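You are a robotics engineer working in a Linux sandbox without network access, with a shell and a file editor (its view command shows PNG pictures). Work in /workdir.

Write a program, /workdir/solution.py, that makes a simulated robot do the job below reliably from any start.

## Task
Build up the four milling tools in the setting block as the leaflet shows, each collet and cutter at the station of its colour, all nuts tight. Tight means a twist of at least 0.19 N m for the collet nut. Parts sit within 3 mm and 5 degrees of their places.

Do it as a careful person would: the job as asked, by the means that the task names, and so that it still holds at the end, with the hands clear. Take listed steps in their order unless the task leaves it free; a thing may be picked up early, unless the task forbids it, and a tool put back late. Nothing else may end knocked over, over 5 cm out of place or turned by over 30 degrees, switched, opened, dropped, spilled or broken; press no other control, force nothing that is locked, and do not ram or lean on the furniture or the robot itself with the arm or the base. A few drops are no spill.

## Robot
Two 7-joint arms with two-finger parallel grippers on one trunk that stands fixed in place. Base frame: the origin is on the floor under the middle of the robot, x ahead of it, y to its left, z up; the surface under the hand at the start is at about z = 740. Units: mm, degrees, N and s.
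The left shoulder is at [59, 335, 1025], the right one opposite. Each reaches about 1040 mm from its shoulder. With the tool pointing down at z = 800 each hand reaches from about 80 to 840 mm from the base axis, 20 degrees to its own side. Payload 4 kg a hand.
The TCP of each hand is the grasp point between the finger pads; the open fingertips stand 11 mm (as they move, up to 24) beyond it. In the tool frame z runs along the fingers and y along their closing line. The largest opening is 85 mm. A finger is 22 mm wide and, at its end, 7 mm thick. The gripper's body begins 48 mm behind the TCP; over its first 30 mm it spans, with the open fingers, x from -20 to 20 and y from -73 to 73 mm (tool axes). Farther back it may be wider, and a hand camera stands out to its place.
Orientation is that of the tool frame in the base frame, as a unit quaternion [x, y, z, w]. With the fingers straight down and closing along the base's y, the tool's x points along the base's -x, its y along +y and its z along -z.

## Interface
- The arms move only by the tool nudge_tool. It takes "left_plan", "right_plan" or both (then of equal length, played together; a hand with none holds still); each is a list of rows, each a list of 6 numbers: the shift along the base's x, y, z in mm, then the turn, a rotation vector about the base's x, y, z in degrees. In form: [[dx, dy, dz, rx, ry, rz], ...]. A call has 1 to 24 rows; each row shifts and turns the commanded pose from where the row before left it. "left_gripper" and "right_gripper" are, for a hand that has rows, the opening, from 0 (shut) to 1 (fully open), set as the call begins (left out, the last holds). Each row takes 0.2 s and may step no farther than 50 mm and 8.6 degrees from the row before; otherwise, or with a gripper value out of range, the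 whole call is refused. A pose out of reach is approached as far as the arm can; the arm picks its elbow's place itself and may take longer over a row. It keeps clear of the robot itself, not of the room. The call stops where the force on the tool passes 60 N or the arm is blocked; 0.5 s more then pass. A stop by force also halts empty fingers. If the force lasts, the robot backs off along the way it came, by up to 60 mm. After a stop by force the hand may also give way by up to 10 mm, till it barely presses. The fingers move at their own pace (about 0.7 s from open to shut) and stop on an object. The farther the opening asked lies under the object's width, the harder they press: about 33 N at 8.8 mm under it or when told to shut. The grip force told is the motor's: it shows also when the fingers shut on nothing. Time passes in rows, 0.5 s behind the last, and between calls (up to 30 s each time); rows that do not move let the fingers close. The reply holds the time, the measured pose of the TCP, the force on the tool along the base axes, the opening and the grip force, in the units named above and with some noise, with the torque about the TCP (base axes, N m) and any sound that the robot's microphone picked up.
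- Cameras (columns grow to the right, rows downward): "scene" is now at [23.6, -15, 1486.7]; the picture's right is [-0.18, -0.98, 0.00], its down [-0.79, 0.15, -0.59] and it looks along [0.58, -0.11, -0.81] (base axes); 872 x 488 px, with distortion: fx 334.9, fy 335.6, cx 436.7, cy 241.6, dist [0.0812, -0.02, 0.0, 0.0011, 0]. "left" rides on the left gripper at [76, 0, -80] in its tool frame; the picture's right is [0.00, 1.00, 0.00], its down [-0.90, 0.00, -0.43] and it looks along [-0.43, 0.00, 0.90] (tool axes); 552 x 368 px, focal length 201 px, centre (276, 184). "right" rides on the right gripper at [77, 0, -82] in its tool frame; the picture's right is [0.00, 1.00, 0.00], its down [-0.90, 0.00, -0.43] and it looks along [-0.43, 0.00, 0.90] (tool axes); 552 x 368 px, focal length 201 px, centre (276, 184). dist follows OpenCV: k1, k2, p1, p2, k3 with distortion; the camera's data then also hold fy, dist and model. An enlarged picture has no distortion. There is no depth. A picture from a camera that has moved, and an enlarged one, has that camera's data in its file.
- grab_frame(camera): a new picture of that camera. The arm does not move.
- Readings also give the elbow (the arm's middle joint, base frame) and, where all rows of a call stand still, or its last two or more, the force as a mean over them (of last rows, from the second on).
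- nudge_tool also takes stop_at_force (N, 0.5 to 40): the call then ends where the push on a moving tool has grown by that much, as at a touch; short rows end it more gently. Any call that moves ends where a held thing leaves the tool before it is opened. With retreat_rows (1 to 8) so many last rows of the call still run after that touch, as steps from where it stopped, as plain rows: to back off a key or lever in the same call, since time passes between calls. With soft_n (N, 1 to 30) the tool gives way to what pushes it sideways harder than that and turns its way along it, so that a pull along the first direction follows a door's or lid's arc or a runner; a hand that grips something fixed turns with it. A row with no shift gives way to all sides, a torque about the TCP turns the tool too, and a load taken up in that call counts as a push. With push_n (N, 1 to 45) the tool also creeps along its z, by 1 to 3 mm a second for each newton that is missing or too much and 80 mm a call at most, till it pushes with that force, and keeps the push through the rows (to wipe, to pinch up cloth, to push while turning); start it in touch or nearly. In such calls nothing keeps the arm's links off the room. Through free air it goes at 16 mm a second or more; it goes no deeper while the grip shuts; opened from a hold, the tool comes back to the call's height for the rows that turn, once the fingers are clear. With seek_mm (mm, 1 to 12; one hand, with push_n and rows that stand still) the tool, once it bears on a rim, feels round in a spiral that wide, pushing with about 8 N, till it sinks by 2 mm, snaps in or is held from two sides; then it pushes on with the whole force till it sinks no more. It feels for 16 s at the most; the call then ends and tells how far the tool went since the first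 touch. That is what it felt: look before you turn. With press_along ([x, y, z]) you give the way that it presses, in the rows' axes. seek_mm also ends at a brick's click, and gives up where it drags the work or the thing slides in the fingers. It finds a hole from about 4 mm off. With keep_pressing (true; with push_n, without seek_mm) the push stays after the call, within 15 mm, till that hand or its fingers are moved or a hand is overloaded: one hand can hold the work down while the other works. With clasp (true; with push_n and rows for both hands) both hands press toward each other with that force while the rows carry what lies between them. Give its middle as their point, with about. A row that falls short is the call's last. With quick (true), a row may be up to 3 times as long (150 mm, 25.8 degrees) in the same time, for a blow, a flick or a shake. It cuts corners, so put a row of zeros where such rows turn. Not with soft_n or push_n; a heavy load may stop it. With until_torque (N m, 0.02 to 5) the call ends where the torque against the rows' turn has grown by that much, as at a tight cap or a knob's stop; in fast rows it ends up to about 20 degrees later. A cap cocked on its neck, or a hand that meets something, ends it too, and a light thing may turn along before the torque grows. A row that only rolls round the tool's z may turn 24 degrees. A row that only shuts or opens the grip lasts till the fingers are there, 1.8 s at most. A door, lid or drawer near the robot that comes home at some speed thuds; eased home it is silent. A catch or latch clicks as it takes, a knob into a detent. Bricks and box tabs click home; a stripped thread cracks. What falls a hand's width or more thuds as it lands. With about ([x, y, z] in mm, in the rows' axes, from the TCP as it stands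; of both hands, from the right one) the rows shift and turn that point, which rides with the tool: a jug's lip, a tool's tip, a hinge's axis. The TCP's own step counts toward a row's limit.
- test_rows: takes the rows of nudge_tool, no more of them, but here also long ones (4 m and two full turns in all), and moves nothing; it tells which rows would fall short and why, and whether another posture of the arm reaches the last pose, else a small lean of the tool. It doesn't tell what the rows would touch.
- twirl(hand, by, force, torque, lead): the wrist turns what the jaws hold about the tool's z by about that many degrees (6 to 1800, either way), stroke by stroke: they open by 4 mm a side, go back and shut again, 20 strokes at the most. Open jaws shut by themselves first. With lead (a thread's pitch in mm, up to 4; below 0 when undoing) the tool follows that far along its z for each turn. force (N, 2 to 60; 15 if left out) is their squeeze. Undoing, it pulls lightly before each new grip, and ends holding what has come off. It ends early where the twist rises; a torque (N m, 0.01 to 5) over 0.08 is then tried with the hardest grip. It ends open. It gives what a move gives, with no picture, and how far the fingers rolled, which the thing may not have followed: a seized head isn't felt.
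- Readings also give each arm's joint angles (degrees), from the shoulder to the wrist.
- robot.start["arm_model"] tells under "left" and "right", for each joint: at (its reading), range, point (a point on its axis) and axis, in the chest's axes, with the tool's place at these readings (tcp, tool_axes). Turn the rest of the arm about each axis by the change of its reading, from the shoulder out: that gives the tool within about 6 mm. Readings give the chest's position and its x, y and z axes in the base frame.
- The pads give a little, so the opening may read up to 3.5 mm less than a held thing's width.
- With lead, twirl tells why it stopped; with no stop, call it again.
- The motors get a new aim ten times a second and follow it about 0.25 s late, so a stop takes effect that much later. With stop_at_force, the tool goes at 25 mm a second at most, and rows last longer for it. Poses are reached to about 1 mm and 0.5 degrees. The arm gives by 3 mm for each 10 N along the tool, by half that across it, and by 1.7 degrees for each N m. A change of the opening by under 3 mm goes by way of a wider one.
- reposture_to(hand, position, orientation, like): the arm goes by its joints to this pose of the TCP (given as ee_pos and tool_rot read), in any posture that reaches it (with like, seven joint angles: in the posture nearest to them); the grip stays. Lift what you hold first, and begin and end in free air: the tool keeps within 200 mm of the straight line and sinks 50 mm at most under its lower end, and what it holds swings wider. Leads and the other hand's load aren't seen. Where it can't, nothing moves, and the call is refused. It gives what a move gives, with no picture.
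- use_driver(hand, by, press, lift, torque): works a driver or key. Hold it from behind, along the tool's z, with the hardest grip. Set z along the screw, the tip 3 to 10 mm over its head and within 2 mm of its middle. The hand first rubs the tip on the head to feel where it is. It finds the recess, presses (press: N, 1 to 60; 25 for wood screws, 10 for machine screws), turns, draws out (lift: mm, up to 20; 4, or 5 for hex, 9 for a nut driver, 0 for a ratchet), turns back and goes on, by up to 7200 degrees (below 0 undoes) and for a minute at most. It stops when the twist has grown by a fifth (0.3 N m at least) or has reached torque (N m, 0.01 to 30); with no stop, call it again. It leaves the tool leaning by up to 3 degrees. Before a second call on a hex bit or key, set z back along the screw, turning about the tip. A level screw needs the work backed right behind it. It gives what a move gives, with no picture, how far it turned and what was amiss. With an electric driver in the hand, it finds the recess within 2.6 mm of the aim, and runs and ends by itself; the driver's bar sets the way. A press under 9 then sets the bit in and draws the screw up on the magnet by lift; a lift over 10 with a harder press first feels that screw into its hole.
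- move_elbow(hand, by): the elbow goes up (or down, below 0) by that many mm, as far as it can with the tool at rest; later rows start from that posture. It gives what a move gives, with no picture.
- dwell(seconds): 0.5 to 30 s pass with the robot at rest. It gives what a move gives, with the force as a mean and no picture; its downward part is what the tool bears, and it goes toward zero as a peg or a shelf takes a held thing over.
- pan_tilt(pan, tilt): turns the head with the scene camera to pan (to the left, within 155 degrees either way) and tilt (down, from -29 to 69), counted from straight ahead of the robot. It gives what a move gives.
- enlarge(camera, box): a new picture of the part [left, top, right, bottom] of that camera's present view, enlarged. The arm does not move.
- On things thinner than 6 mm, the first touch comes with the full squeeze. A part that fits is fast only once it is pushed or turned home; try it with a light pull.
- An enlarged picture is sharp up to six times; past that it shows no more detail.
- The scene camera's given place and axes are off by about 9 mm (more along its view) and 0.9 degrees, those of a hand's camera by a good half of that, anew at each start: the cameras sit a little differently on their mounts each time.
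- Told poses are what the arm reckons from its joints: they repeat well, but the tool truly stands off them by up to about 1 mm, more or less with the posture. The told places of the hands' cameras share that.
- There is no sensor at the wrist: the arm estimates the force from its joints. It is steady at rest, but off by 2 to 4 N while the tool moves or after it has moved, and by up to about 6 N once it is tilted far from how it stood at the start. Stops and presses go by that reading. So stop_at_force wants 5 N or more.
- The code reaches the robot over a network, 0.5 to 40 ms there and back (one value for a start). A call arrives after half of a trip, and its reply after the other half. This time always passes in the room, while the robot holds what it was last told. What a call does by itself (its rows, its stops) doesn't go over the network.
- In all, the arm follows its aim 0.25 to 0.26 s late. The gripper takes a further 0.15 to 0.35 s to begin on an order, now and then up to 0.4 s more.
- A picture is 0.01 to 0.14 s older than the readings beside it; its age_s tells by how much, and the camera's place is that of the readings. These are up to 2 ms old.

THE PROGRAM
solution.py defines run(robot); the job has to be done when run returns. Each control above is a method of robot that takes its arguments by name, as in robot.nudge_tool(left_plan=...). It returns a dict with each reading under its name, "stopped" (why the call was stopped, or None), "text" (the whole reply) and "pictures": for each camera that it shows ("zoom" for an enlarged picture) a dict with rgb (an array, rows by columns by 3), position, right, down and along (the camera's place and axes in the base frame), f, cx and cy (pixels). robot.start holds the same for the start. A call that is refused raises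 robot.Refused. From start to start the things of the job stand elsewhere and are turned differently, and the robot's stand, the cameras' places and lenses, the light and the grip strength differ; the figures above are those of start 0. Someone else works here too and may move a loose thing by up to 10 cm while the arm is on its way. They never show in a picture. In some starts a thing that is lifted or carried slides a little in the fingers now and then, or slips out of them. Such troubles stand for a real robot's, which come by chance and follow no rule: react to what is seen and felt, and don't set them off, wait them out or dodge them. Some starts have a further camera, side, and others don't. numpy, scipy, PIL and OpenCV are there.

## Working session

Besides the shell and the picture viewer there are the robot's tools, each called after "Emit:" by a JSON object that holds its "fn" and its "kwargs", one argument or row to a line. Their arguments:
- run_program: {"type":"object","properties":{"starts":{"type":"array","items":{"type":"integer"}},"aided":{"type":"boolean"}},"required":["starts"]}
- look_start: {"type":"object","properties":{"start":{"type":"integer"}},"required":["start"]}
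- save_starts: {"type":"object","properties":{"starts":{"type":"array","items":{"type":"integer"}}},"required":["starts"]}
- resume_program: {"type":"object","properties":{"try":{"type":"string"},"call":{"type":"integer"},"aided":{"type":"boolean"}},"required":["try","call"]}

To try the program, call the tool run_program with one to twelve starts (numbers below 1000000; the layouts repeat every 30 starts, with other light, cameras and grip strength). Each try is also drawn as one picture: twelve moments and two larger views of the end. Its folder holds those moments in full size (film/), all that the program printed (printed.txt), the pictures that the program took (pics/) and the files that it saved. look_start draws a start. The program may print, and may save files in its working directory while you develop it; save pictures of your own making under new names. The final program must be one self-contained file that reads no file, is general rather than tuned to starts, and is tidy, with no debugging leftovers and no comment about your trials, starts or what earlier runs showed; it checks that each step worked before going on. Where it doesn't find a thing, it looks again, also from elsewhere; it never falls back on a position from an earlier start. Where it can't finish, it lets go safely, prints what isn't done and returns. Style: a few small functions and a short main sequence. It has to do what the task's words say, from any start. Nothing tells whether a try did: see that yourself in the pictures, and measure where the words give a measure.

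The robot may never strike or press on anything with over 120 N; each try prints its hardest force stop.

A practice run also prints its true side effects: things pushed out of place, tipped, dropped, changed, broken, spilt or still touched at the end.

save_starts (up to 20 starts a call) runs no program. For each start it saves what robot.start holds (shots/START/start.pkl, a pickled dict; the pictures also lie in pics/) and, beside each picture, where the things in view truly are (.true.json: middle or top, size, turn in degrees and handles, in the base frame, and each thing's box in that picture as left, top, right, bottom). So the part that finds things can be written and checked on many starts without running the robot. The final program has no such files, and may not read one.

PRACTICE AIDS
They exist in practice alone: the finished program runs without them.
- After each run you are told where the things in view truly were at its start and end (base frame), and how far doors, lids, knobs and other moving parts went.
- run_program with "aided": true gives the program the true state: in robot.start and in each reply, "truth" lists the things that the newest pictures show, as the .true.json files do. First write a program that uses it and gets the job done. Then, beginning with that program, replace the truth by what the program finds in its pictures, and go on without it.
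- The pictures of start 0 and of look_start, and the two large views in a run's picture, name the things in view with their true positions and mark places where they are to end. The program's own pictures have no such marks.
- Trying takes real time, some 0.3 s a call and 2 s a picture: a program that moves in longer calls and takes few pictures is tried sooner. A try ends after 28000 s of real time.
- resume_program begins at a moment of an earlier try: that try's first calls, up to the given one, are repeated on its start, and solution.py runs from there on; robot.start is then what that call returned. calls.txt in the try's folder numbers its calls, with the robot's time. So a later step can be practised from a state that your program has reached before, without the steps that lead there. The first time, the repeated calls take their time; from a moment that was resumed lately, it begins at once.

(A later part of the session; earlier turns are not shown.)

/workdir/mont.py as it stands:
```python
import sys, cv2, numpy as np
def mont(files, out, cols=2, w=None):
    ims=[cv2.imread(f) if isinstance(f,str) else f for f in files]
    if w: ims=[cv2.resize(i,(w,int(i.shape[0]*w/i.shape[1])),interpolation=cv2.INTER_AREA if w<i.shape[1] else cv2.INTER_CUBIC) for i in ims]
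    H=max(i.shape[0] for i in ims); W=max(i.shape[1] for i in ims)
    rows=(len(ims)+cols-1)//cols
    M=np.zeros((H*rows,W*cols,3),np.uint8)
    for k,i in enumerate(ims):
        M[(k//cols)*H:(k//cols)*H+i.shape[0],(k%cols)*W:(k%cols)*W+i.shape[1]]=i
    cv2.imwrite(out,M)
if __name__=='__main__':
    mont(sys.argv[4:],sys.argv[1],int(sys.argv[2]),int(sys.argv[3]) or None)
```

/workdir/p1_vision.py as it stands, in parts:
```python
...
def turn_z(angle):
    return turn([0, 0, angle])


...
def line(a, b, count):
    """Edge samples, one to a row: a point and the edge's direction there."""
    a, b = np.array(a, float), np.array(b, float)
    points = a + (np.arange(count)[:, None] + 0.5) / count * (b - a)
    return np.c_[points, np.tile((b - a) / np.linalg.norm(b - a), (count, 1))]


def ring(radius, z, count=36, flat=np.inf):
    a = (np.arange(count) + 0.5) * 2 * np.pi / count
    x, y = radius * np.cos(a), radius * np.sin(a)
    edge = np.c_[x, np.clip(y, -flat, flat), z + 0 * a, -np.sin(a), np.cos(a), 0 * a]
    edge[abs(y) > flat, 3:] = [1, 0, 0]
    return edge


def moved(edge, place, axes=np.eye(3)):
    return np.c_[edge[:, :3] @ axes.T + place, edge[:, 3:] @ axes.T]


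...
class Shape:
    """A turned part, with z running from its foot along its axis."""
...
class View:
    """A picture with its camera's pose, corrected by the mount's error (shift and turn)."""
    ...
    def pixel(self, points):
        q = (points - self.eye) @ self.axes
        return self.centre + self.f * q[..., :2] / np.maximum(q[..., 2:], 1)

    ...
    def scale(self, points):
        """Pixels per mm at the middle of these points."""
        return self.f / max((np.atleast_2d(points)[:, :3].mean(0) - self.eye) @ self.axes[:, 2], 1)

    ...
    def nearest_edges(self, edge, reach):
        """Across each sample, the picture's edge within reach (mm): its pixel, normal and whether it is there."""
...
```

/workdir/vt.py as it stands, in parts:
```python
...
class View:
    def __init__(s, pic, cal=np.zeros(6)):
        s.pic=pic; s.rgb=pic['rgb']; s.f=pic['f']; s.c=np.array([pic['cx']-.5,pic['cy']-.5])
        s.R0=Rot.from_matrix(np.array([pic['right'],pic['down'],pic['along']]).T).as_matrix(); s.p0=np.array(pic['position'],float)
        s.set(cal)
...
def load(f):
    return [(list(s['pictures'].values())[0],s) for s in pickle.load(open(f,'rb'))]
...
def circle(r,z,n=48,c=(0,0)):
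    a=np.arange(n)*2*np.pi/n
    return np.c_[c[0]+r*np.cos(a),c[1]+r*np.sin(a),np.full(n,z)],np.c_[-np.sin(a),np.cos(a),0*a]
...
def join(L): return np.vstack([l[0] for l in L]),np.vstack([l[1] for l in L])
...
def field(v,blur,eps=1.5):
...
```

```bash
cd /workdir && cat > shapefit.py <<'E'
from p1_vision import *
import pickle
from scipy.optimize import least_squares
from mont import mont
np.set_printoptions(precision=2, suppress=True, linewidth=180)
pic=lambda r:list(r['pictures'].values())[0]
def draw(v,E,im=None,k=2,col=(0,255,0)):
    if im is None: im=cv2.resize((255*(v.rgb[...,::-1]/255.)**.7).astype(np.uint8),None,fx=k,fy=k,interpolation=cv2.INTER_CUBIC)
    for u in (v.pixel(E[:,:3])+.5)*k-.5:
        if abs(u).max()<5000: cv2.circle(im,tuple(np.rint(u).astype(int).tolist()),1,col,-1)
    return im
def shapefit(views,feet,axes,make,x0,sig,off=.5,reaches=(1.5,1,.7,.5,.4,.3)):
    x0=np.array(x0,float); n=len(x0); x=np.r_[x0,np.zeros(3+3*len(views))]
    def raw(x,i):
        sh=make(x[:n]); foot=feet[i]+x[n:n+3]+x[n+3+3*i:n+6+3*i]; eye=(views[i].eye-foot)@axes[i]
        keep=sh.hides; sh.hides=lambda p,e:np.zeros(len(p),bool)
        E=sh.outline(eye,counts=make(x0)); return E,keep,eye,foot
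    for reach in reaches:
        F=[]
        for i,v in enumerate(views):
            E,h,eye,foot=raw(x,i); at,nm,ok=v.nearest_edges(moved(E,foot,axes[i]),reach); F.append((at,nm,ok&~h(E[:,:3],eye)))
        def res(x):
            o=[]
            for i,v in enumerate(views):
                E,h,eye,foot=raw(x,i); E=moved(E,foot,axes[i]); at,nm,ok=F[i]
                d=((v.pixel(E[:,:3])-at)*nm).sum(1)[ok]/v.scale(E); o.append(np.sign(d)*np.sqrt(np.log1p((d/(reach/3))**2)))
            return np.r_[np.concatenate(o),(x[:n]-x0)/sig,x[n:n+3]/[2,2,.5],x[n+3:]/off*2]
        x=least_squares(res,x,max_nfev=8).x
    print(x[:n],x[n:n+3],x[n+3:])
    ims=[]
    for i,v in enumerate(views):
        E,h,eye,foot=raw(x,i); ims.append(draw(v,moved(E[~h(E[:,:3],eye)],foot,axes[i]))[:,220:-220])
    return ims
def outline(self,eye,counts):
    edges=[ring(r,z,int(20+1.6*r0)*2,self.flat) for (r,z),(r0,_) in zip(self.rings,counts.rings)]
    for (r0,z0),(r1,z1),(_,c0),(rr,c1) in zip(self.profile,self.profile[1:],counts.profile,counts.profile[1:]):
        cosine=np.clip((r0+(eye[2]-z0)*(r1-r0)/(z1-z0))/np.hypot(*eye[:2]),-.99,.99)
        if c1-c0>4 and rr<self.flat:
            for a in np.arctan2(eye[1],eye[0])+np.arccos(cosine)*np.array([-1,1]):
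                c,s=np.cos(a),np.sin(a); edges.append(line([r0*c,r0*s,z0],[r1*c,r1*s,z1],int(c1-c0)))
    return np.vstack(edges)
if __name__=='__main__':
    Shape.outline=outline
    S=pickle.load(open('s003.pkl','rb')); T=pickle.load(open('s004.pkl','rb'))
    m=np.array([-.5,-.8,4.45,.05,-.02,.52]); V=lambda r:View(pic(r),m)
    ims=[]
    def collet(p):
        r0,rb,zb,z1,rt,h,rc,ri,zc=p
        return Shape([(r0,0),(rb,zb),(rb,z1),(rt,h)],[(r0,0),(rb,zb),(rb,z1),(rt,h),(rc,h),(ri,h-zc)],ri+1.6)
    ims+=shapefit([V(S[i]) for i in(23,24,25)],[np.array([500,-318,740.])]*3,[np.eye(3)]*3,collet,[9.8,12.2,24.5,33.5,10.5,37,5.4,4.1,1.4],np.array([1,1,1,1,1,.2,1,1,1]))
    def holder(p):
        r0,r1,z1,R,g0,g1,z2,rn,rt,h,ri,fl=p
        return Shape([(r0,0),(r1,z1),(R,z1+.01),(R,z2),(rn,z2+.01),(rn,h-1),(rt,h)],[(R,z1+.5),(R,g0),(R,g1),(R-.3,z2),(rn,z2),(rt,h),(ri,h)],ri,fl)
    ims+=shapefit([V(S[i]) for i in(19,20,21,22)],[np.array([440,-25,740.])]*4,[turn_z(-12)]*4,holder,[18.2,19,25.5,26,32.5,37,44,16,15.3,81,13.2,22],np.array([1]*9+[.2,1,1]))
    def nut(p):
        R,z1,rt,h,ri=p
        return Shape([(R,0),(R,z1),(rt,h)],[(R,0),(rt,h),(ri,h)],ri)
    ims+=shapefit([V(T[9])],[np.array([421,117,740.])],[np.eye(3)],nut,[20,20,16.5,26,9.3],np.array([.1,1,1,.2,1]))
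    mont(ims,'v/a.png',4,470)
E
python3 shapefit.py
```

```text
[ 9.61 12.37 24.07 33.03 10.72 36.69  5.74  4.21  1.32] [0.14 0.8  0.26] [-0.23 -0.02  0.09 -0.18 -0.14  0.12  0.41  0.18 -0.15]
[17.95 19.13 25.89 25.74 33.66 37.43 44.55 16.07 15.16 80.85 13.3  22.16] [-0.02  0.58 -0.27] [ 0.03 -0.19  0.03 -0.23  0.19  0.36  0.15 -0.34 -0.23  0.05  0.35 -0.23]
[19.89 19.15 16.1  26.12  8.98] [-0.28  0.14 -0.16] [-0.    0.   -0.04]
```

View /workdir/v/a.png

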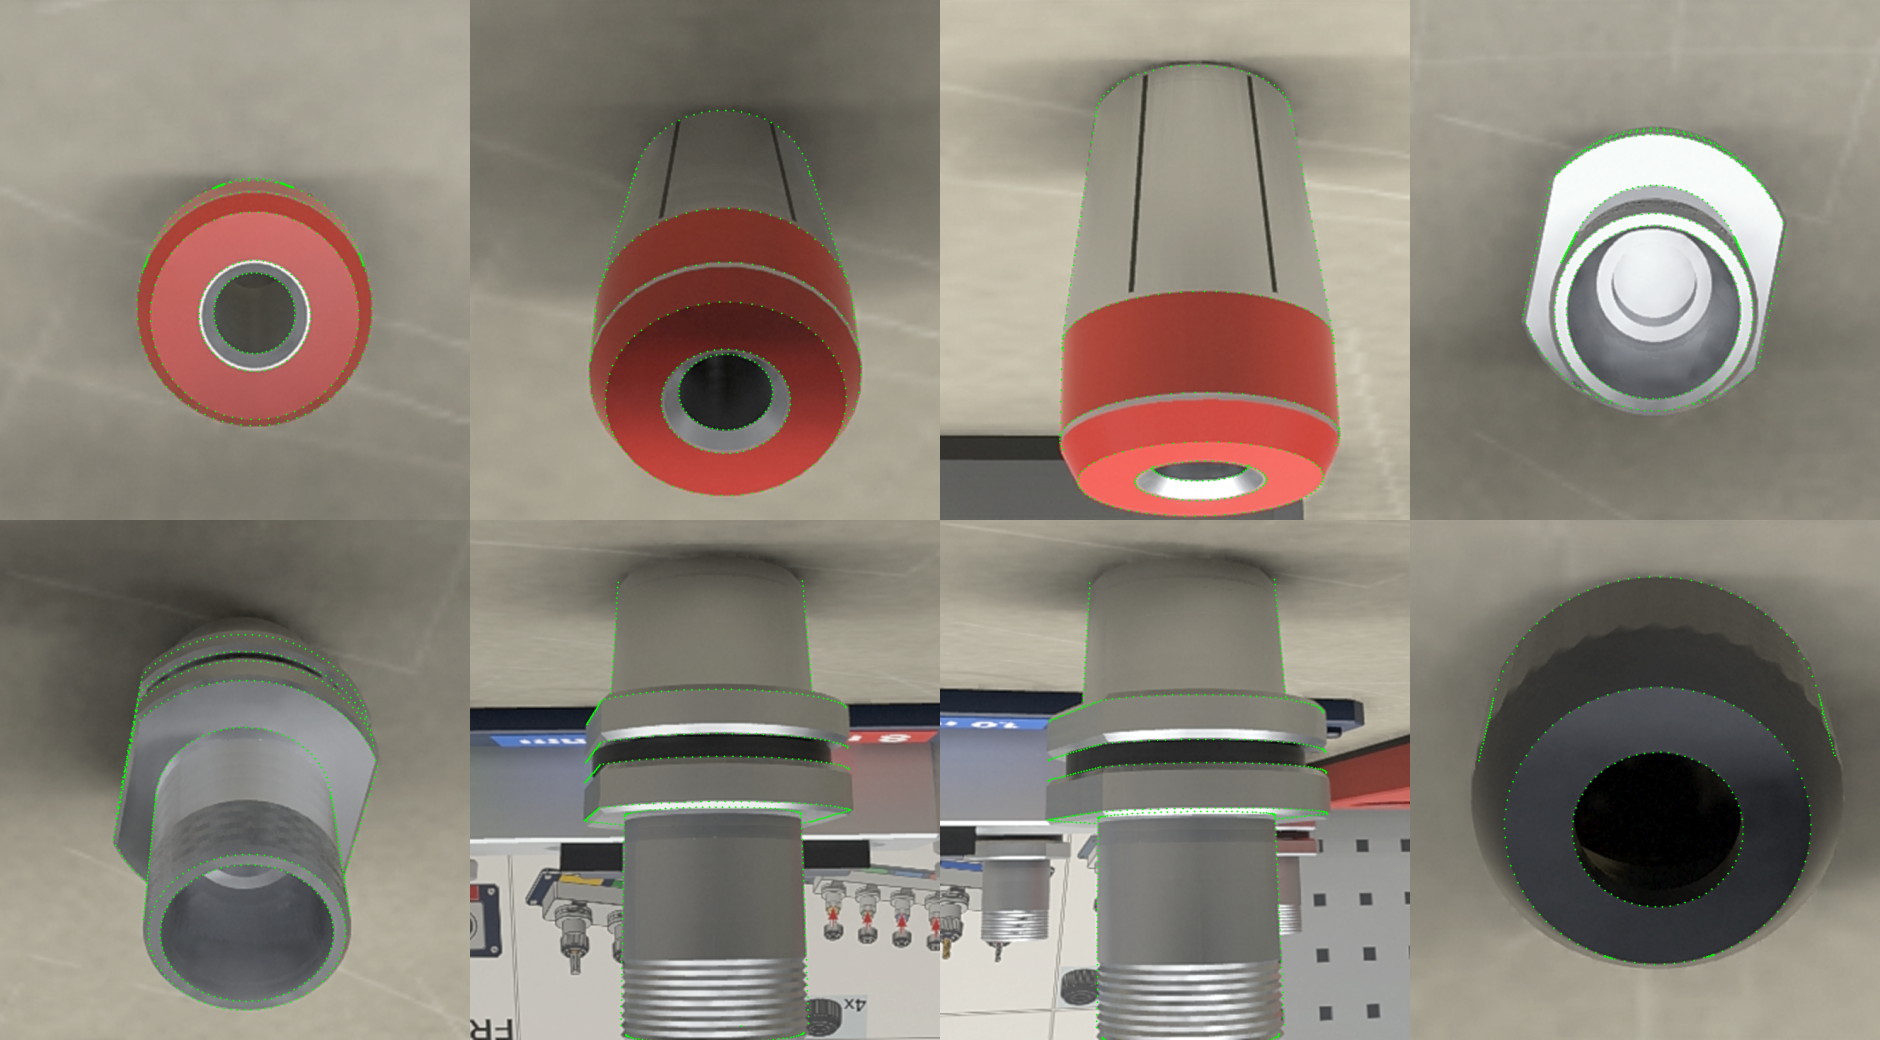

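```bash
cd /workdir && cat > t.py <<'E'
from shapefit import *
Shape.outline=outline
S=pickle.load(open('s003.pkl','rb'))
m=np.array([-.5,-.8,4.45,.05,-.02,.52]); V=lambda r:View(pic(r),m)
ims=[]
for d,(a,b),xy in ((8,(27,32),(744,-313)),(10,(28,33),(722,-410)),(12,(29,34),(755,-264)),(14,(30,35),(733,-362))):
    def c(p):
        r,z0,z1=p
        return Shape([(r,25),(r,z1),(r,z1+.01)],[(r,z0),(r,z1)],0)
    ims+=shapefit([V(S[a]),V(S[b])],[np.array([*xy,744.])]*2,[np.eye(3)]*2,c,[d/2,42,48],np.array([.5,2,2]),reaches=(2,2,1.5,1,.7,.5,.4))
mont(ims,'v/a.png',8,230)
E
python3 t.py
```

```text
[ 4.02 42.95 47.89] [1.83 0.53 0.06] [ 0.01 -0.31  0.06  0.02  0.32 -0.04]
[ 4.99 43.59 47.01] [-0.04 -0.76  0.04] [-0.16 -0.4   0.13  0.15  0.39 -0.12]
[ 6.01 43.66 47.21] [0.63 0.49 0.06] [ 0.07 -0.33 -0.01 -0.06  0.34  0.02]
[ 7.08 43.31 47.92] [1.37 0.38 0.08] [-0.12 -0.24  0.13  0.14  0.25 -0.11]
```

View /workdir/v/a.png

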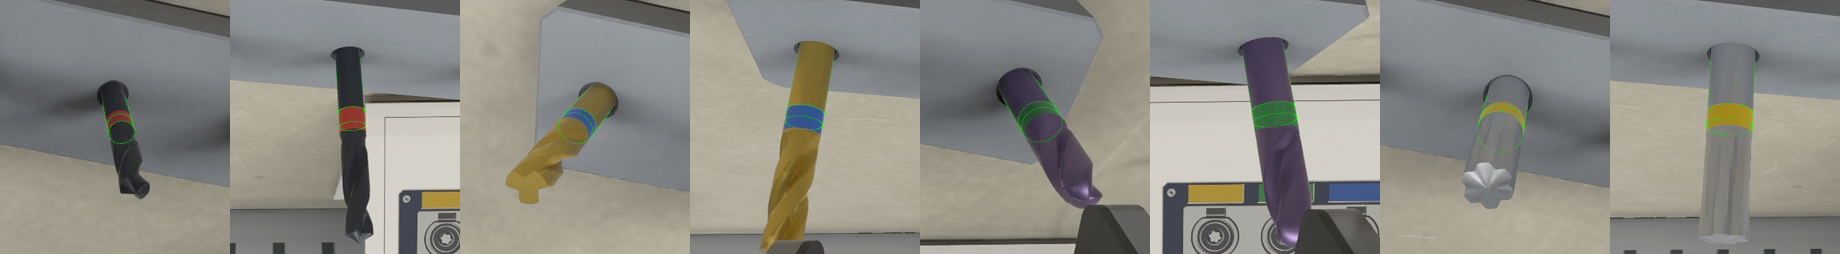

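```bash
cd /workdir && sed -i 's/(r,z1+.01)\]/(r-.3,80)]/; s/\[d\/2,42,48\]/[d\/2,43,49]/' t.py && python3 t.py
```

```text
[ 3.99 43.26 50.52] [0.34 0.24 0.27] [-0.05 -0.4   0.04  0.06  0.4   0.02]
[ 5.02 43.15 50.22] [ 0.07 -0.85  0.36] [-0.19 -0.42  0.14  0.2   0.4  -0.05]
[ 6.03 43.38 50.45] [0.68 0.52 0.29] [ 0.04 -0.33 -0.   -0.03  0.34  0.08]
[ 7.06 43.44 50.15] [0.36 0.55 0.35] [-0.31 -0.15  0.22  0.31  0.16 -0.13]
```

```bash
cd /workdir && cat > t2.py <<'E'
from p1_vision import *
import pickle
from mont import mont
np.set_printoptions(precision=2, suppress=True, linewidth=180)
M=pickle.load(open('mounts.pkl','rb')); ims=[]
for s in (1,2,3,7,12,18):
    S=pickle.load(open(f'runs/006_start{s}/shots.pkl','rb'))
    for hand in('left','right'):
        L=[r for r in S if r['hand']==hand and r['tag']=='all']
        meds=[np.median(list(r['pictures'].values())[0]['rgb'][:230].reshape(-1,3),0) for r in L]
        print(s,hand,*meds)
        if s in(2,7,12):
          for r in L:
            rgb=list(r['pictures'].values())[0]['rgb']; im=cv2.GaussianBlur(rgb.astype(np.float32),(0,0),.8)/meds[0].astype(np.float32)
            lg=np.log(im+.02); br=lg.mean(2); ch=np.linalg.norm(lg-br[...,None],axis=2)
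            bare=(ch<.06)&(br>-.6)&(br<.25)
            o=rgb[...,::-1].copy(); o[~bare]=o[~bare]*.6+np.array([100,0,100]); ims.append(o)
mont(ims,'v/a.png',5,380)
E
python3 t2.py
```

```text
1 left [152. 152. 144.] [134. 135. 129.]
1 right [150. 148. 137.] [138. 135. 125.] [146. 142. 131.]
2 left [149. 148. 137.] [155. 151. 140.]
2 right [175. 168. 155.] [152. 146. 135.] [155. 148. 137.]
3 left [173. 171. 155.] [176. 170. 154.]
3 right [175. 160. 139.] [158. 144. 124.] [156. 142. 122.]
7 left [179. 177. 161.] [180. 172. 159.]
7 right [198. 191. 171.] [171. 165. 148.] [188. 181. 162.]
12 left [176. 168. 149.] [160. 152. 135.]
12 right [153. 150. 137.] [146. 143. 132.] [164. 160. 146.]
18 left [148. 134. 113.] [152. 137. 116.]
18 right [144. 140. 126.] [135. 131. 117.] [140. 135. 121.]
```

View /workdir/v/a.png

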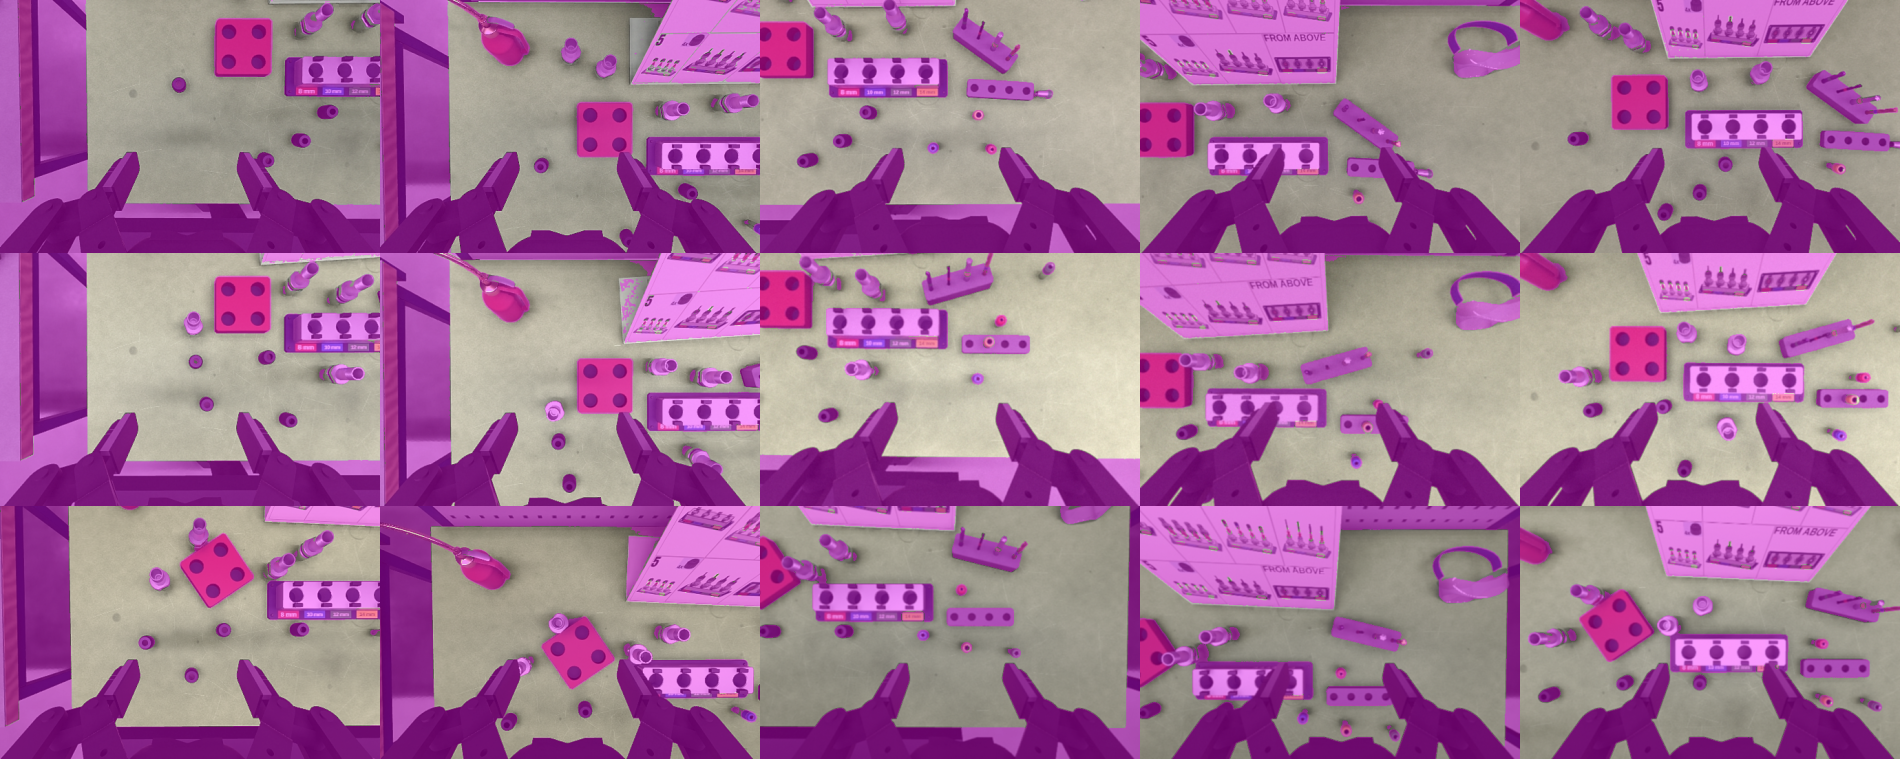

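```bash
cd /workdir && python3 - <<'E'
import json,glob
for s in range(20):
    d=json.load(open(f'shots/{s}/pics/000_scene.true.json'))
    L=d if isinstance(d,list) else d[list(d.keys())[0]] if not 'things' in d else d['things']
    for t in L:
        if t.get('tilt',0) not in (0,None): print(s,t)
print(L[0])
E
cat > p1_vision.py <<'E'
"""Builds up four milling tools in the setting block: holders, collets, cutters, then nuts.

Each hand camera is calibrated on its own finger pads. Parts are found, and measured on the bench,
in the fingers and in the block, by fitting their edges to the pictures. Units: mm, degrees, N.
"""
from dataclasses import dataclass, field, replace

import cv2
import numpy as np
from scipy import ndimage
from scipy.spatial.transform import Rotation

BENCH = 740.0
SIZES = {"red": 8, "blue": 10, "green": 12, "yellow": 14}      # the stations, from left to right
HUES = {"red": 0, "yellow": 50, "green": 135, "blue": 222}
UP = np.array([0.0, 0.0, 1.0])


class Trouble(Exception):
    """A step did not work out."""


# ---------------------------------------------------------------- geometry

def turn(vector):
    return Rotation.from_rotvec(vector, degrees=True).as_matrix()


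def turn_z(angle):
    return turn([0, 0, angle])


def rotvec(axes):
    return Rotation.from_matrix(axes).as_rotvec(degrees=True)


def wrap(angle, period=360):
    return (angle + period / 2) % period - period / 2


def heading(vector):
    return np.degrees(np.arctan2(vector[1], vector[0]))


def apart(a, b):
    return np.linalg.norm((a - b)[..., :2], axis=-1)


def span(half, step):
    return np.arange(-int(half / step), int(half / step) + 1) * step


def grid(*axes):
    return np.stack(np.meshgrid(*axes, indexing="ij"), -1).reshape(-1, len(axes)).astype(float)


def line(a, b, count):
    """Edge samples, one to a row: a point and the edge's direction there."""
    a, b = np.array(a, float), np.array(b, float)
    points = a + (np.arange(count)[:, None] + 0.5) / count * (b - a)
    return np.c_[points, np.tile((b - a) / np.linalg.norm(b - a), (count, 1))]


def ring(radius, z, flat=np.inf):
    a = np.linspace(0, 2 * np.pi, int(20 + 1.6 * radius), endpoint=False)
    x, y = radius * np.cos(a), radius * np.sin(a)
    edge = np.c_[x, np.clip(y, -flat, flat), z + 0 * a, -np.sin(a), np.cos(a), 0 * a]
    edge[abs(y) > flat, 3:] = [1, 0, 0]
    return edge


def rectangle(x0, x1, half, z):
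    corners = [x0, -half, z], [x1, -half, z], [x1, half, z], [x0, half, z]
    return np.vstack([line(corners[i - 1], corners[i], 7) for i in range(4)])


def moved(edge, place, axes=np.eye(3)):
    return np.c_[edge[:, :3] @ axes.T + place, edge[:, 3:] @ axes.T]


# ---------------------------------------------------------------- the things of the job

@dataclass
class Shape:
    """A turned part, with z running from its foot along its axis."""
    profile: list           # (radius, z) of the outside, from foot to top
    rings: list             # (radius, z) of the circular edges
    paint: list             # (radius, z) of circles that have the part's colour
    hold: float             # z at which the fingers take it
    floor: float            # lowest z that the fingertips may come to
    bore: float = 0.0
    flat: float = np.inf

    @property
    def height(self):
        return self.profile[-1][1]

    def radius(self, z):
        r, at = np.array(self.profile).T
        return np.interp(z, at, r, left=-1, right=-1)

    def inside(self, q):
        rho = np.hypot(q[..., 0], q[..., 1])
        return (rho < self.radius(q[..., 2]) - 0.2) & (rho > self.bore + 0.2) & (abs(q[..., 1]) < self.flat - 0.2)

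    def outline(self, eye):
        """The circles, and the flanks as seen from the eye."""
        edges = [ring(r, z, self.flat) for r, z in self.rings]
        for (r0, z0), (r1, z1) in zip(self.profile, self.profile[1:]):
            cosine = (r0 + (eye[2] - z0) * (r1 - r0) / (z1 - z0)) / np.hypot(*eye[:2])
            if z1 - z0 > 5 and abs(cosine) < 0.9 and r0 < self.flat:
                for a in np.arctan2(eye[1], eye[0]) + np.arccos(cosine) * np.array([-1, 1]):
                    c, s = np.cos(a), np.sin(a)
                    edges.append(line([r0 * c, r0 * s, z0], [r1 * c, r1 * s, z1], int((z1 - z0) / 2.5)))
        return np.vstack(edges)


class BlockShape:
    """The setting block, from the middle of its top; the labels lie toward -x."""
    stations = {colour: np.array([0, 114.0 - 76 * i, 0]) for i, colour in enumerate(SIZES)}
    label = np.array([-48.5, 0, -29.75])
    height = 39.0

    def inside(self, q):
        return (abs(q[..., 0]) < 34) & (abs(q[..., 1]) < 150) & (q[..., 2] < -3)

    def outline(self, eye):
        station = np.vstack([ring(20.7, 0), ring(19.2, -1.8), rectangle(-59.15, -37.85, 30.15, self.label[2]),
                             line([-35.1, 15, 0], [-35.1, 61, 0], 8), line([35.1, 15, 0], [35.1, 61, 0], 8)])
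        return np.vstack([moved(station, place) for place in self.stations.values()])


HOLDER = Shape([(17.9, 0), (19.1, 26), (25.8, 26.1), (25.8, 44.3), (16, 44.4), (16, 80), (15.2, 81)],
               [(25.8, 26.3), (25.8, 33.4), (25.8, 37.2), (25.5, 44.3), (16, 44.4), (15.2, 80.8), (13.3, 80.8)],
               paint=[], hold=66, floor=47, bore=13.3, flat=22.1)
NUT = Shape([(19.9, 0), (19.9, 20), (16.1, 26)], [(19.9, 0), (19.9, 19.5), (16.1, 26), (9, 26)],
            paint=[(19.9, 8), (19.9, 15), (13, 26)], hold=14, floor=3, bore=9)


def collet(size):
    return Shape([(9.6, 0), (12.4, 24.3), (12.4, 33.3), (10.7, 37)],
                 [(9.6, 0), (12.4, 24.3), (12.4, 33.3), (10.7, 37), (size / 2 + 1.75, 37), (size / 2 + 0.2, 35.6)],
                 paint=[(12.4, 29), (9.8, 37)], hold=29, floor=21, bore=size / 2 + 1)


def cutter(size):
    r = size / 2
    return Shape([(r, 0), (r, 50.5), (r - 0.3, 80), (r - 2, 84)], [(r, 0), (r, 43.5), (r, 50.5)],
                 paint=[(r, 47)], hold=70, floor=50)


@dataclass(eq=False)
class Thing:
    kind: str
    colour: str
    shape: Shape
    place: np.ndarray = None
    axes: np.ndarray = field(default_factory=lambda: np.eye(3))

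    def point(self, z):
        return self.place + z * self.axes[:, 2]

    def local(self, points):
        return (points - self.place) @ self.axes

    def hides(self, points, eye):
        way = (eye - points) / np.linalg.norm(eye - points, axis=1, keepdims=True)
        path = points[:, None] + np.r_[0.6:6:0.9, 7:130:3][:, None] * way[:, None]
        return self.shape.inside(self.local(path)).any(1)

    def in_sight(self, edge, view, others):
        edge = moved(edge, self.place, self.axes)
        edge = edge[view.shows(edge[:, :3]) & (edge[:, 2] > BENCH - 3)]
        for thing in (self, *others):
            edge = edge[~thing.hides(edge[:, :3], view.eye)]
        return edge

    def edges(self, view, others=()):
        return self.in_sight(self.shape.outline(self.local(view.eye)), view, others)

    def painted(self, view, others=()):
        """The share of its coloured surface that has that colour in the view."""
        if not self.shape.paint:
            return 1.0
        spots = self.in_sight(np.vstack([ring(*circle) for circle in self.shape.paint]), view, others)
        return view.sample(view.mask(self.colour), spots[:, :3]).sum() / max(len(spots), 1)


# ---------------------------------------------------------------- pictures

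class View:
    """A picture with its camera's pose, corrected by the mount's error (shift and turn)."""

    def __init__(self, picture, mount, bench_colour):
        self.rgb, self.f = picture["rgb"].astype(np.float32), picture["f"]
        self.centre = np.array([picture["cx"], picture["cy"]]) - 0.5
        axes = Rotation.from_matrix(np.array([picture[k] for k in ("right", "down", "along")]).T).as_matrix()
        self.eye = np.array(picture["position"]) + axes @ mount[:3]
        self.axes = axes @ turn(mount[3:])
        self.bench_colour = np.float32(bench_colour)
        self.sharp = cv2.GaussianBlur(16 * np.sqrt(self.rgb), (0, 0), 0.9)
        self.kept = {}

    def pixel(self, points):
        q = (points - self.eye) @ self.axes
        return self.centre + self.f * q[..., :2] / np.maximum(q[..., 2:], 1)

    def scale(self, points):
        """Pixels per mm at the middle of these points."""
        return self.f / max((np.atleast_2d(points)[:, :3].mean(0) - self.eye) @ self.axes[:, 2], 30)

    def shows(self, points, margin=2):
        at = self.pixel(points)
        return ((at > margin) & (at < np.array(self.rgb.shape[1::-1]) - 1 - margin)).all(-1)

    def sample(self, image, points):
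        """The image's values at these points' pixels; zero outside the picture."""
        at = np.rint(self.pixel(points)).astype(int)
        inside = ((at >= 0) & (at < image.shape[1::-1])).all(-1)
        at[~inside] = 0
        values = image[at[..., 1], at[..., 0]]
        values[~inside] = 0
        return values

    def mask(self, colour):
        """The pixels of this colour, judged against the bench's."""
        if colour not in self.kept:
            balanced = cv2.GaussianBlur(self.rgb, (0, 0), 0.8) / self.bench_colour
            hue, saturation, value = cv2.split(cv2.cvtColor(balanced, cv2.COLOR_RGB2HSV))
            bench = (saturation < 0.08) & (value > 0.55) & (value < 1.3)
            if colour in HUES:
                self.kept[colour] = (abs(wrap(hue - HUES[colour])) < 25) & (saturation > 0.38) & (value > 0.3)
            else:
                self.kept[colour] = {"bench": bench, "steel": ~bench & (saturation < 0.35), "black": value < 0.6}[colour]
        return self.kept[colour]

    def normals(self, edge):
        along = self.pixel(edge[:, :3] + 0.05 * edge[:, 3:]) - self.pixel(edge[:, :3])
        return along[:, ::-1] * [1, -1] / (np.linalg.norm(along, axis=1, keepdims=True) + 1e-9)

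    def agreement(self, edge, shifts, blur):
        """For each shift, how many of these samples have one of the picture's edges running along them."""
        if not len(edge):
            return np.zeros(len(shifts))
        blur = round(max(1.0, blur * self.scale(edge)) * 2) / 2
        if blur not in self.kept:
            self.kept[blur] = edge_directions(16 * np.sqrt(self.rgb), blur)
        normal = self.normals(edge) @ [1, -1j]
        return (self.sample(self.kept[blur], edge[:, :3] + shifts[:, None]) * normal ** 2).real.sum(1)

    def nearest_edges(self, edge, reach):
        """Across each sample, the picture's edge within reach (mm): its pixel, normal and whether it is there."""
        reach = max(2, round(reach * self.scale(edge)))
        steps = span(reach + 1, 0.5)
        start, normal = self.pixel(edge[:, :3]), self.normals(edge)
        path = (start[:, None] + steps[:, None] * normal[:, None]).astype(np.float32)
        strip = cv2.remap(self.sharp, path[..., 0], path[..., 1], cv2.INTER_CUBIC)
        slope = np.linalg.norm(strip[:, 2:] - strip[:, :-2], axis=2)
        before, here, after = slope[:, :-2], slope[:, 1:-1], slope[:, 2:]
        peaks = np.sqrt(here) * (here >= before) * (here >= after) * np.exp(-(steps[2:-2] / reach) ** 2)
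        best = np.arange(len(edge)), peaks.argmax(1)
        bend = np.minimum(before - 2 * here + after, -1e-6)[best]
        offset = steps[2:-2][best[1]] + np.clip((before - after)[best] / bend / 4, -0.5, 0.5)
        there = (peaks[best] > 0) & (here[best] > 3.5) & self.shows(edge[:, :3], reach + 2)
        return start + offset[:, None] * normal, normal, there


def edge_directions(image, blur):
    """Edge normals as complex numbers of twice their angle; near length 1 where the edge is clear."""
    image = cv2.GaussianBlur(image, (0, 0), blur)
    slope = (cv2.Sobel(image, -1, 1, 0) + 1j * cv2.Sobel(image, -1, 0, 1)) * (blur / 8)
    return (slope ** 2).mean(2) / ((abs(slope) ** 2).mean(2) + 4)


def best_shift(sights, shifts, blur):
    """sights pairs views with edge samples."""
    return shifts[sum(view.agreement(edge, shifts, blur) for view, edge in sights).argmax()]


def match(sights, blur=0.3):
    """How well the pictures bear out these edges: 1 at best."""
    found = sum(view.agreement(edge, np.zeros((1, 3)), blur)[0] for view, edge in sights)
    return found / (10 + sum(len(edge) for _, edge in sights))


def fit(sights, centre, errors, reaches):
    """The shift, and the turn about the centre, that lay the edges on their pictures.

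    errors holds the likely size of the shift along x, y, z and of the turn about them.
    """
    sights = [(view, edge) for view, edge in sights if len(edge)]
    x, unit = np.zeros(6), np.eye(6)

    def shifted(edge, x):
        return moved(moved(edge, -centre), centre + (x * errors)[:3], turn((x * errors)[3:]))

    def misses(x):
        return np.concatenate([((view.pixel(shifted(edge, x)[:, :3]) - at) * normal).sum(1)[there] / view.scale(edge)
                               for (view, edge), (at, normal, there) in zip(sights, found)])

    for reach in reaches if sights else ():
        found = [view.nearest_edges(shifted(edge, x), reach) for view, edge in sights]
        slopes = (np.array([misses(x + 0.01 * step) for step in unit]) - misses(x)).T / 0.01
        for _ in range(3):
            miss = misses(x)
            weight = 1 / (miss ** 2 + (reach / 3) ** 2) / 3
            x = x - np.linalg.solve(slopes.T * weight @ slopes + unit, slopes.T * weight @ miss + x)
    return (x * errors)[:3], turn((x * errors)[3:])


def fingertip(width):
    """How far the fingertips stand beyond the TCP at this opening."""
    return np.interp(width, [30, 45, 60, 72, 85], [23.4, 22.1, 19.2, 15.7, 10.57])


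def pad_edges():
    """Edges of the two pads of the wide open fingers, in the tool frame."""
    tip, edges = fingertip(85), []
    for side in (1, -1):
        face, inner, outer = side * 42.8, side * 44.37, side * 49.43
        edges += [line([11, y, tip - 4], [11, y, tip - 36], 14) for y in (inner, outer)]
        edges += [line([-11, face, tip - 5], [-11, face, tip - 25], 10),
                  line([11, inner, tip - 37.6], [11, outer, tip - 37.6], 6),
                  line([8.65, inner, tip], [8.65, outer - side, tip], 6),
                  line([7, face, tip], [-7, face, tip], 8)]
    return np.vstack(edges)


def mount_error(views, place, axes):
    """The camera's error on its mount, from uncorrected views of the wide open fingers; and the fit's quality."""
    pads = moved(pad_edges(), place, axes)
    eye, camera, shift = views[0].eye, views[0].axes, np.zeros(3)

    def sights(edge):
        return [(view, edge[view.shows(edge[:, :3], -60)]) for view in views]

    for half, step in ((15, 1.3), (1.6, 0.4)):
        shift = shift + best_shift(sights(moved(pads, shift)), grid(*[span(half, step)] * 3), step / 2.5)
    pads = moved(pads, shift)
    more, rotation = fit(sights(pads), eye, [3, 3, 3, 0.4, 0.4, 0.4], (0.6, 0.4, 0.3, 0.2, 0.2))
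    quality = match(sights(moved(moved(pads, -eye), eye + more, rotation)), 0.1)
    return np.r_[-(shift + rotation.T @ more) @ camera, rotvec(rotation.T) @ camera], quality


# ---------------------------------------------------------------- finding things

def measure(thing, views, reach, errors, others=(), twist=0):
    """The thing as fitted to the views, and the fit's quality.

    It is sought within reach (x, y, z) of where it is thought to be, and turned by up to twist about its axis.
    """
    def sights(guess):
        return [(view, guess.edges(view, others)) for view in views]

    for half, step in ((np.array(reach), 1.5), (np.minimum(reach, 1.5), 0.5)):
        shifts = grid(*[span(h, step) for h in half])
        thing = replace(thing, place=thing.place + best_shift(sights(thing), shifts, step / 2))
    if twist:
        twisted = [replace(thing, axes=thing.axes @ turn_z(angle)) for angle in span(twist, 4)]
        thing = max(twisted, key=lambda guess: match(sights(guess), 0.6))
    for reaches in ((1.5, 1.0), (0.7, 0.5, 0.4)):
        centre = thing.point(thing.shape.hold)
        shift, rotation = fit(sights(thing), centre, errors, reaches)
        thing = replace(thing, place=centre + shift + rotation @ (thing.place - centre), axes=rotation @ thing.axes)
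    return thing, match(sights(thing))
E
sed -i 's/^    height = 39.0$/    height, hold = 39.0, 0.0/' p1_vision.py
cat > p2_find.py <<'E'


def bench_spots(step, z):
    return grid(np.arange(220, 1020, step), np.arange(-900, 650, step), [z])


def find_block(views):
    """The block, found by its row of four coloured labels; or None."""
    shape = BlockShape()
    top = BENCH + shape.height
    spots = bench_spots(4, top + shape.label[2])
    seen = {colour: np.any([view.sample(view.mask(colour), spots) for view in views], 0) for colour in SIZES}
    size = len(np.unique(spots[:, 0])), -1
    shares = {colour: ndimage.uniform_filter(seen[colour].reshape(size) * 1.0, (5, 13)) for colour in SIZES}
    best, block = 2.0, None
    for yaw in span(45, 2):
        score = sum(ndimage.shift(np.minimum(shares[colour], 0.75), -(turn_z(yaw) @ station)[:2] / 4, order=1)
                    for colour, station in shape.stations.items())
        if score.max() > best:
            best = score.max()
            block = Thing("block", "steel", shape, spots[score.argmax()] - turn_z(yaw) @ shape.label, turn_z(yaw))
    if block:
        block, quality = measure(block, views, (9, 9, 0), [3, 3, 0.5, 0, 0, 2])
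        return block if quality > 0.25 else None


def sightings(view, part, axes, height):
    """Guesses, with scores, at where the view shows the part turned so, with its held spot at this height."""
    mark = part.shape.paint[0][1] if part.shape.paint else part.shape.height
    spots = bench_spots(2.5, height + (mark - part.shape.hold) * axes[2, 2])
    spots = spots[view.sample(cv2.dilate(view.mask(part.colour).astype(np.uint8), np.ones((13, 13))), spots) > 0]
    cells = spots // 50 @ [1000, 1, 0]
    for cell in np.unique(cells):
        feet = spots[cells == cell] - mark * axes[:, 2]
        guess = replace(part, place=feet.mean(0), axes=axes)
        edge = guess.edges(view)
        scores = view.agreement(edge, feet - guess.place, 1.2) / (20 + len(edge))
        guess = replace(guess, place=feet[scores.argmax()])
        if scores.max() > 0.15:
            yield scores.max() * guess.painted(view), guess


def search(views, part, rests, count):
    """Scores and poses of the likeliest places of such a part. rests lists its axes and its held spot's height."""
    guesses = [hit for view in views for rest in rests for hit in sightings(view, part, *rest)]
    tried, found = [], []
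    for _, guess in sorted(guesses, key=lambda hit: -hit[0]):
        if len(tried) < count and all(apart(guess.place, other) > 10 for other in tried):
            tried.append(guess.place)
            near = [view for view in views if view.shows(np.array([guess.place, guess.point(part.shape.height)])).all()]
            if near:
                guess, _ = measure(guess, near, (3, 3, 0), [3, 3, 1.5, 0, 0, 0], twist=90 * (part.kind == "holder"))
                scores = sorted(match([(view, guess.edges(view))], 0.6) * guess.painted(view) for view in near)
                found.append((np.mean(scores[-2:]), guess, len(near)))
    return sorted(found, key=lambda hit: -hit[0])
E
cat > dev.py <<'E'
import glob,pickle,time,sys,os
for f in sorted(glob.glob('p[0-9]_*.py')): exec(open(f).read())
from mont import mont
np.set_printoptions(precision=2, suppress=True, linewidth=180)
pic=lambda r:list(r['pictures'].values())[0]
def draw(v,E,im=None,k=1,col=(0,255,0)):
    if im is None: im=cv2.resize((255*(v.rgb[...,::-1]/255.)**.7).astype(np.uint8),None,fx=k,fy=k,interpolation=cv2.INTER_CUBIC)
    for u in (v.pixel(E[:,:3])+.5)*k-.5:
        if abs(u).max()<5000: cv2.circle(im,tuple(np.rint(u).astype(int).tolist()),1 if k>1 else 0,col,-1)
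    return im
NAMES={'twist drill':('cutter','red'),'end mill':('cutter','blue'),'ball mill':('cutter','green'),'reamer':('cutter','yellow'),'tool holder':('holder','steel'),'collet nut':('nut','black'),**{c+' collet':('collet',c) for c in SIZES}}
def load006(s):
    S=pickle.load(open(f'runs/006_start{s}/shots.pkl','rb')); wide=[];tiles=[]
    for hand in('left','right'):
        L=[r for r in S if r['hand']==hand and r['tag']=='f85'][:2]; a=L[0]['arm']
        m,q=mount_error([View(pic(r),np.zeros(6),[1,1,1]) for r in L],np.array(a[hand+'_ee_pos']),Rotation.from_quat(a[hand+'_tool_rot']).as_matrix())
        for r in S:
            if r['hand']==hand and r['tag']=='all': b=np.median(pic(r)['rgb'][:230].reshape(-1,3),0); wide.append(View(pic(r),m,b))
            if r['hand']==hand and r['tag']=='tile': tiles.append(View(pic(r),m,b))
    T={(t['name'],tuple(t['centre'])):t for r in S for t in r.get('truth',[])}
    return wide,tiles,list(T.values())
E
cat > t.py <<'E'
exec(open('dev.py').read())
for s in map(int,sys.argv[1:]):
    wide,tiles,T=load006(s); t=time.time()
    b=find_block(tiles); print('start',s,b.place,rotvec(b.axes),round(time.time()-t,1))
    P=[Thing('holder','steel',HOLDER),Thing('nut','black',NUT)]+[Thing(k,c,f(d)) for k,f in(('collet',collet),('cutter',cutter)) for c,d in SIZES.items()]
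    for p in P:
        t=time.time(); n=4 if p.kind in('holder','nut') else 1
        F=search(tiles,p,[(np.eye(3),BENCH+p.shape.hold+{'collet':1,'cutter':4}.get(p.kind,0))],n*3+5)
        TT=[t for t in T if NAMES[t['name']]==(p.kind,p.colour)]
        o=[]
        for sc,g,nv in F[:n+3]:
            tt=min(TT,key=lambda t:apart(np.array(t['centre']),g.place)); d=apart(np.array(tt['centre']),g.place)
            o.append(f"{sc:.2f}/{nv}:"+(f"{d:.1f}"+(f"y{wrap(heading(g.axes[:,0])-tt['yaw'],180):.0f}" if p.kind=='holder' else '') if d<15 else 'X'))
        print(' ',p.kind,p.colour,' '.join(o),f'{time.time()-t:.0f}s')
E
python3 t.py 1 > v/l1.txt & python3 t.py 2 > v/l2.txt; wait; cat v/l1.txt v/l2.txt
```

```text
2 {'name': 'green collet', 'centre': [575.0, -701.0, 751.0], 'size': [24.0, 24.0, 37.0], 'yaw': 17.0, 'tilt': 84, 'foot_top_z': [734.0, 768.0], 'box': [594, 205, 610, 213]}
{'name': 'tool holder', 'centre': [595.0, 220.0, 780.0], 'size': [52.0, 44.0, 81.0], 'yaw': -12.0, 'tilt': 0, 'foot_top_z': [740.0, 821.0], 'box': [220, 218, 254, 244]}
start 1 [ 580.37 -200.1   779.4 ] [ 0.    0.   -0.08] 1.7
  holder steel 0.80/3:0.4y-1 0.76/3:1.2y3 0.75/4:0.2y0 0.72/2:1.0y-3 0.57/1:X 0.53/1:X 0.47/5:X 12s
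  nut black 0.58/1:0.8 0.51/1:0.7 0.46/1:1.5 0.33/5:X 0.31/8:X 0.26/4:X 0.23/2:0.4 3s
  collet red 0.43/5:X 0.39/2:0.4 0.28/5:X 0.27/4:X 1s
  collet blue 0.76/3:0.8 0.33/3:X 0.32/7:X 0.31/7:X 1s
  collet green 0.53/2:0.3 0.17/3:X 0.15/3:X 0.08/4:X 1s
  collet yellow 0.77/1:0.8 0.32/3:X 0.26/3:X 0.16/1:X 1s
  cutter red 0.37/1:X 0.34/6:0.4 0.32/1:X 0.26/5:X 1s
  cutter blue 0.31/3:X 0.24/3:X 0.21/2:0.4 0.12/5:X 1s
  cutter green 0.30/4:0.4 0.23/3:X 0.19/3:X 0.02/2:X 1s
  cutter yellow 0.34/3:X 0.31/1:X 0.31/5:1.1 0.26/1:X 0s
start 2 [ 622.36 -250.89  778.6 ] [ 0.    0.   -3.77] 2.6Traceback (most recent call last):
  File "/workdir/t.py", line 9, in <module>
    TT=[t for t in T if NAMES[t['name']]==(p.kind,p.colour)]
                        ~~~~~^^^^^^^^^^^
KeyError: 'holder rack'
```

```bash
cd /workdir && cat > t.py <<'E'
exec(open('dev.py').read())
def crop(v,g,txt):
    im=draw(v,g.edges(v),k=2); c=(v.pixel(g.point(g.shape.height/2))*2).astype(int); h=int(v.scale(g.place)*2*45)
    M=np.float32([[75/h,0,75-c[0]*75/h],[0,75/h,75-c[1]*75/h]]); im=cv2.warpAffine(im,M,(150,150),flags=cv2.INTER_AREA)
    cv2.putText(im,txt,(2,12),0,.42,(0,255,255),1); return im
for s in map(int,sys.argv[1:]):
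    wide,tiles,T=load006(s); t=time.time(); ims=[]
    b=find_block(tiles); print('start',s,b.place,rotvec(b.axes),round(time.time()-t,1))
    P=[Thing('holder','steel',HOLDER),Thing('nut','black',NUT)]+[Thing(k,c,f(d)) for k,f in(('collet',collet),('cutter',cutter)) for c,d in SIZES.items()]
    for p in P:
        t=time.time(); n=4 if p.kind in('holder','nut') else 1
        F=search(tiles,p,[(np.eye(3),BENCH+p.shape.hold+{'collet':1,'cutter':4}.get(p.kind,0))],n*3+5)
        TT=[t for t in T if NAMES.get(t['name'])==(p.kind,p.colour)]
        o=[]
        for sc,g,nv in F[:n+3]:
            tt=min(TT,key=lambda t:apart(np.array(t['centre']),g.place)); d=apart(np.array(tt['centre']),g.place)
            o.append(f"{sc:.2f}/{nv}:"+(f"{d:.1f}"+(f"y{wrap(heading(g.axes[:,0])-tt['yaw'],180):.0f}" if p.kind=='holder' else '') if d<15 else 'X'))
            near=[v for v in tiles if v.shows(np.array([g.place,g.point(p.shape.height)])).all()] or tiles
            v=max(near,key=lambda v:match([(v,g.edges(v))],.6)*g.painted(v)); ims.append(crop(v,g,o[-1]+f' {g.painted(v):.1f}'))
        print(' ',p.kind,p.colour,' '.join(o),f'{time.time()-t:.0f}s')
    mont(ims,f'v/s{s}.png',12)
E
python3 t.py 1 > v/l1.txt & python3 t.py 2 > v/l2.txt; wait; cat v/l2.txt; python3 mont.py v/a.png 1 0 v/s1.png v/s2.png
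```

```text
start 2 [ 622.36 -250.89  778.6 ] [ 0.    0.   -3.77] 1.4
  holder steel 0.79/6:0.9y-5 0.72/3:0.9y2 0.64/2:0.4y4 0.63/2:1.5y-1 0.56/7:3.3y87 0.53/4:X 0.49/3:X 12s
  nut black 0.66/4:0.5 0.57/5:0.9 0.52/6:X 0.44/2:0.7 0.40/1:1.5 0.39/4:X 0.28/5:7.9 4s
  collet red 0.69/1:2.3 0.27/6:X 0.25/7:X 0.22/8:X 2s
  collet blue 0.71/1:1.2 0.33/8:X 0.33/4:X 0.30/5:X 3s
  collet green 0.18/4:X 0.17/4:X 0.04/3:5.2 0.02/3:X 1s
  collet yellow 0.56/3:1.1 0.28/4:X 0.25/4:X 0.17/1:X 2s
  cutter red 0.33/1:X 0.32/1:X 0.28/3:X 0.24/3:X 1s
  cutter blue 0.27/5:X 0.27/5:X 0.25/4:X 0.17/3:X 2s
  cutter green 0.17/3:2.9 0.05/3:X 0.05/2:X 0.04/3:X 2s
  cutter yellow 0.16/3:X 0.12/2:X 0.11/3:X 0.04/2:X 3s
```

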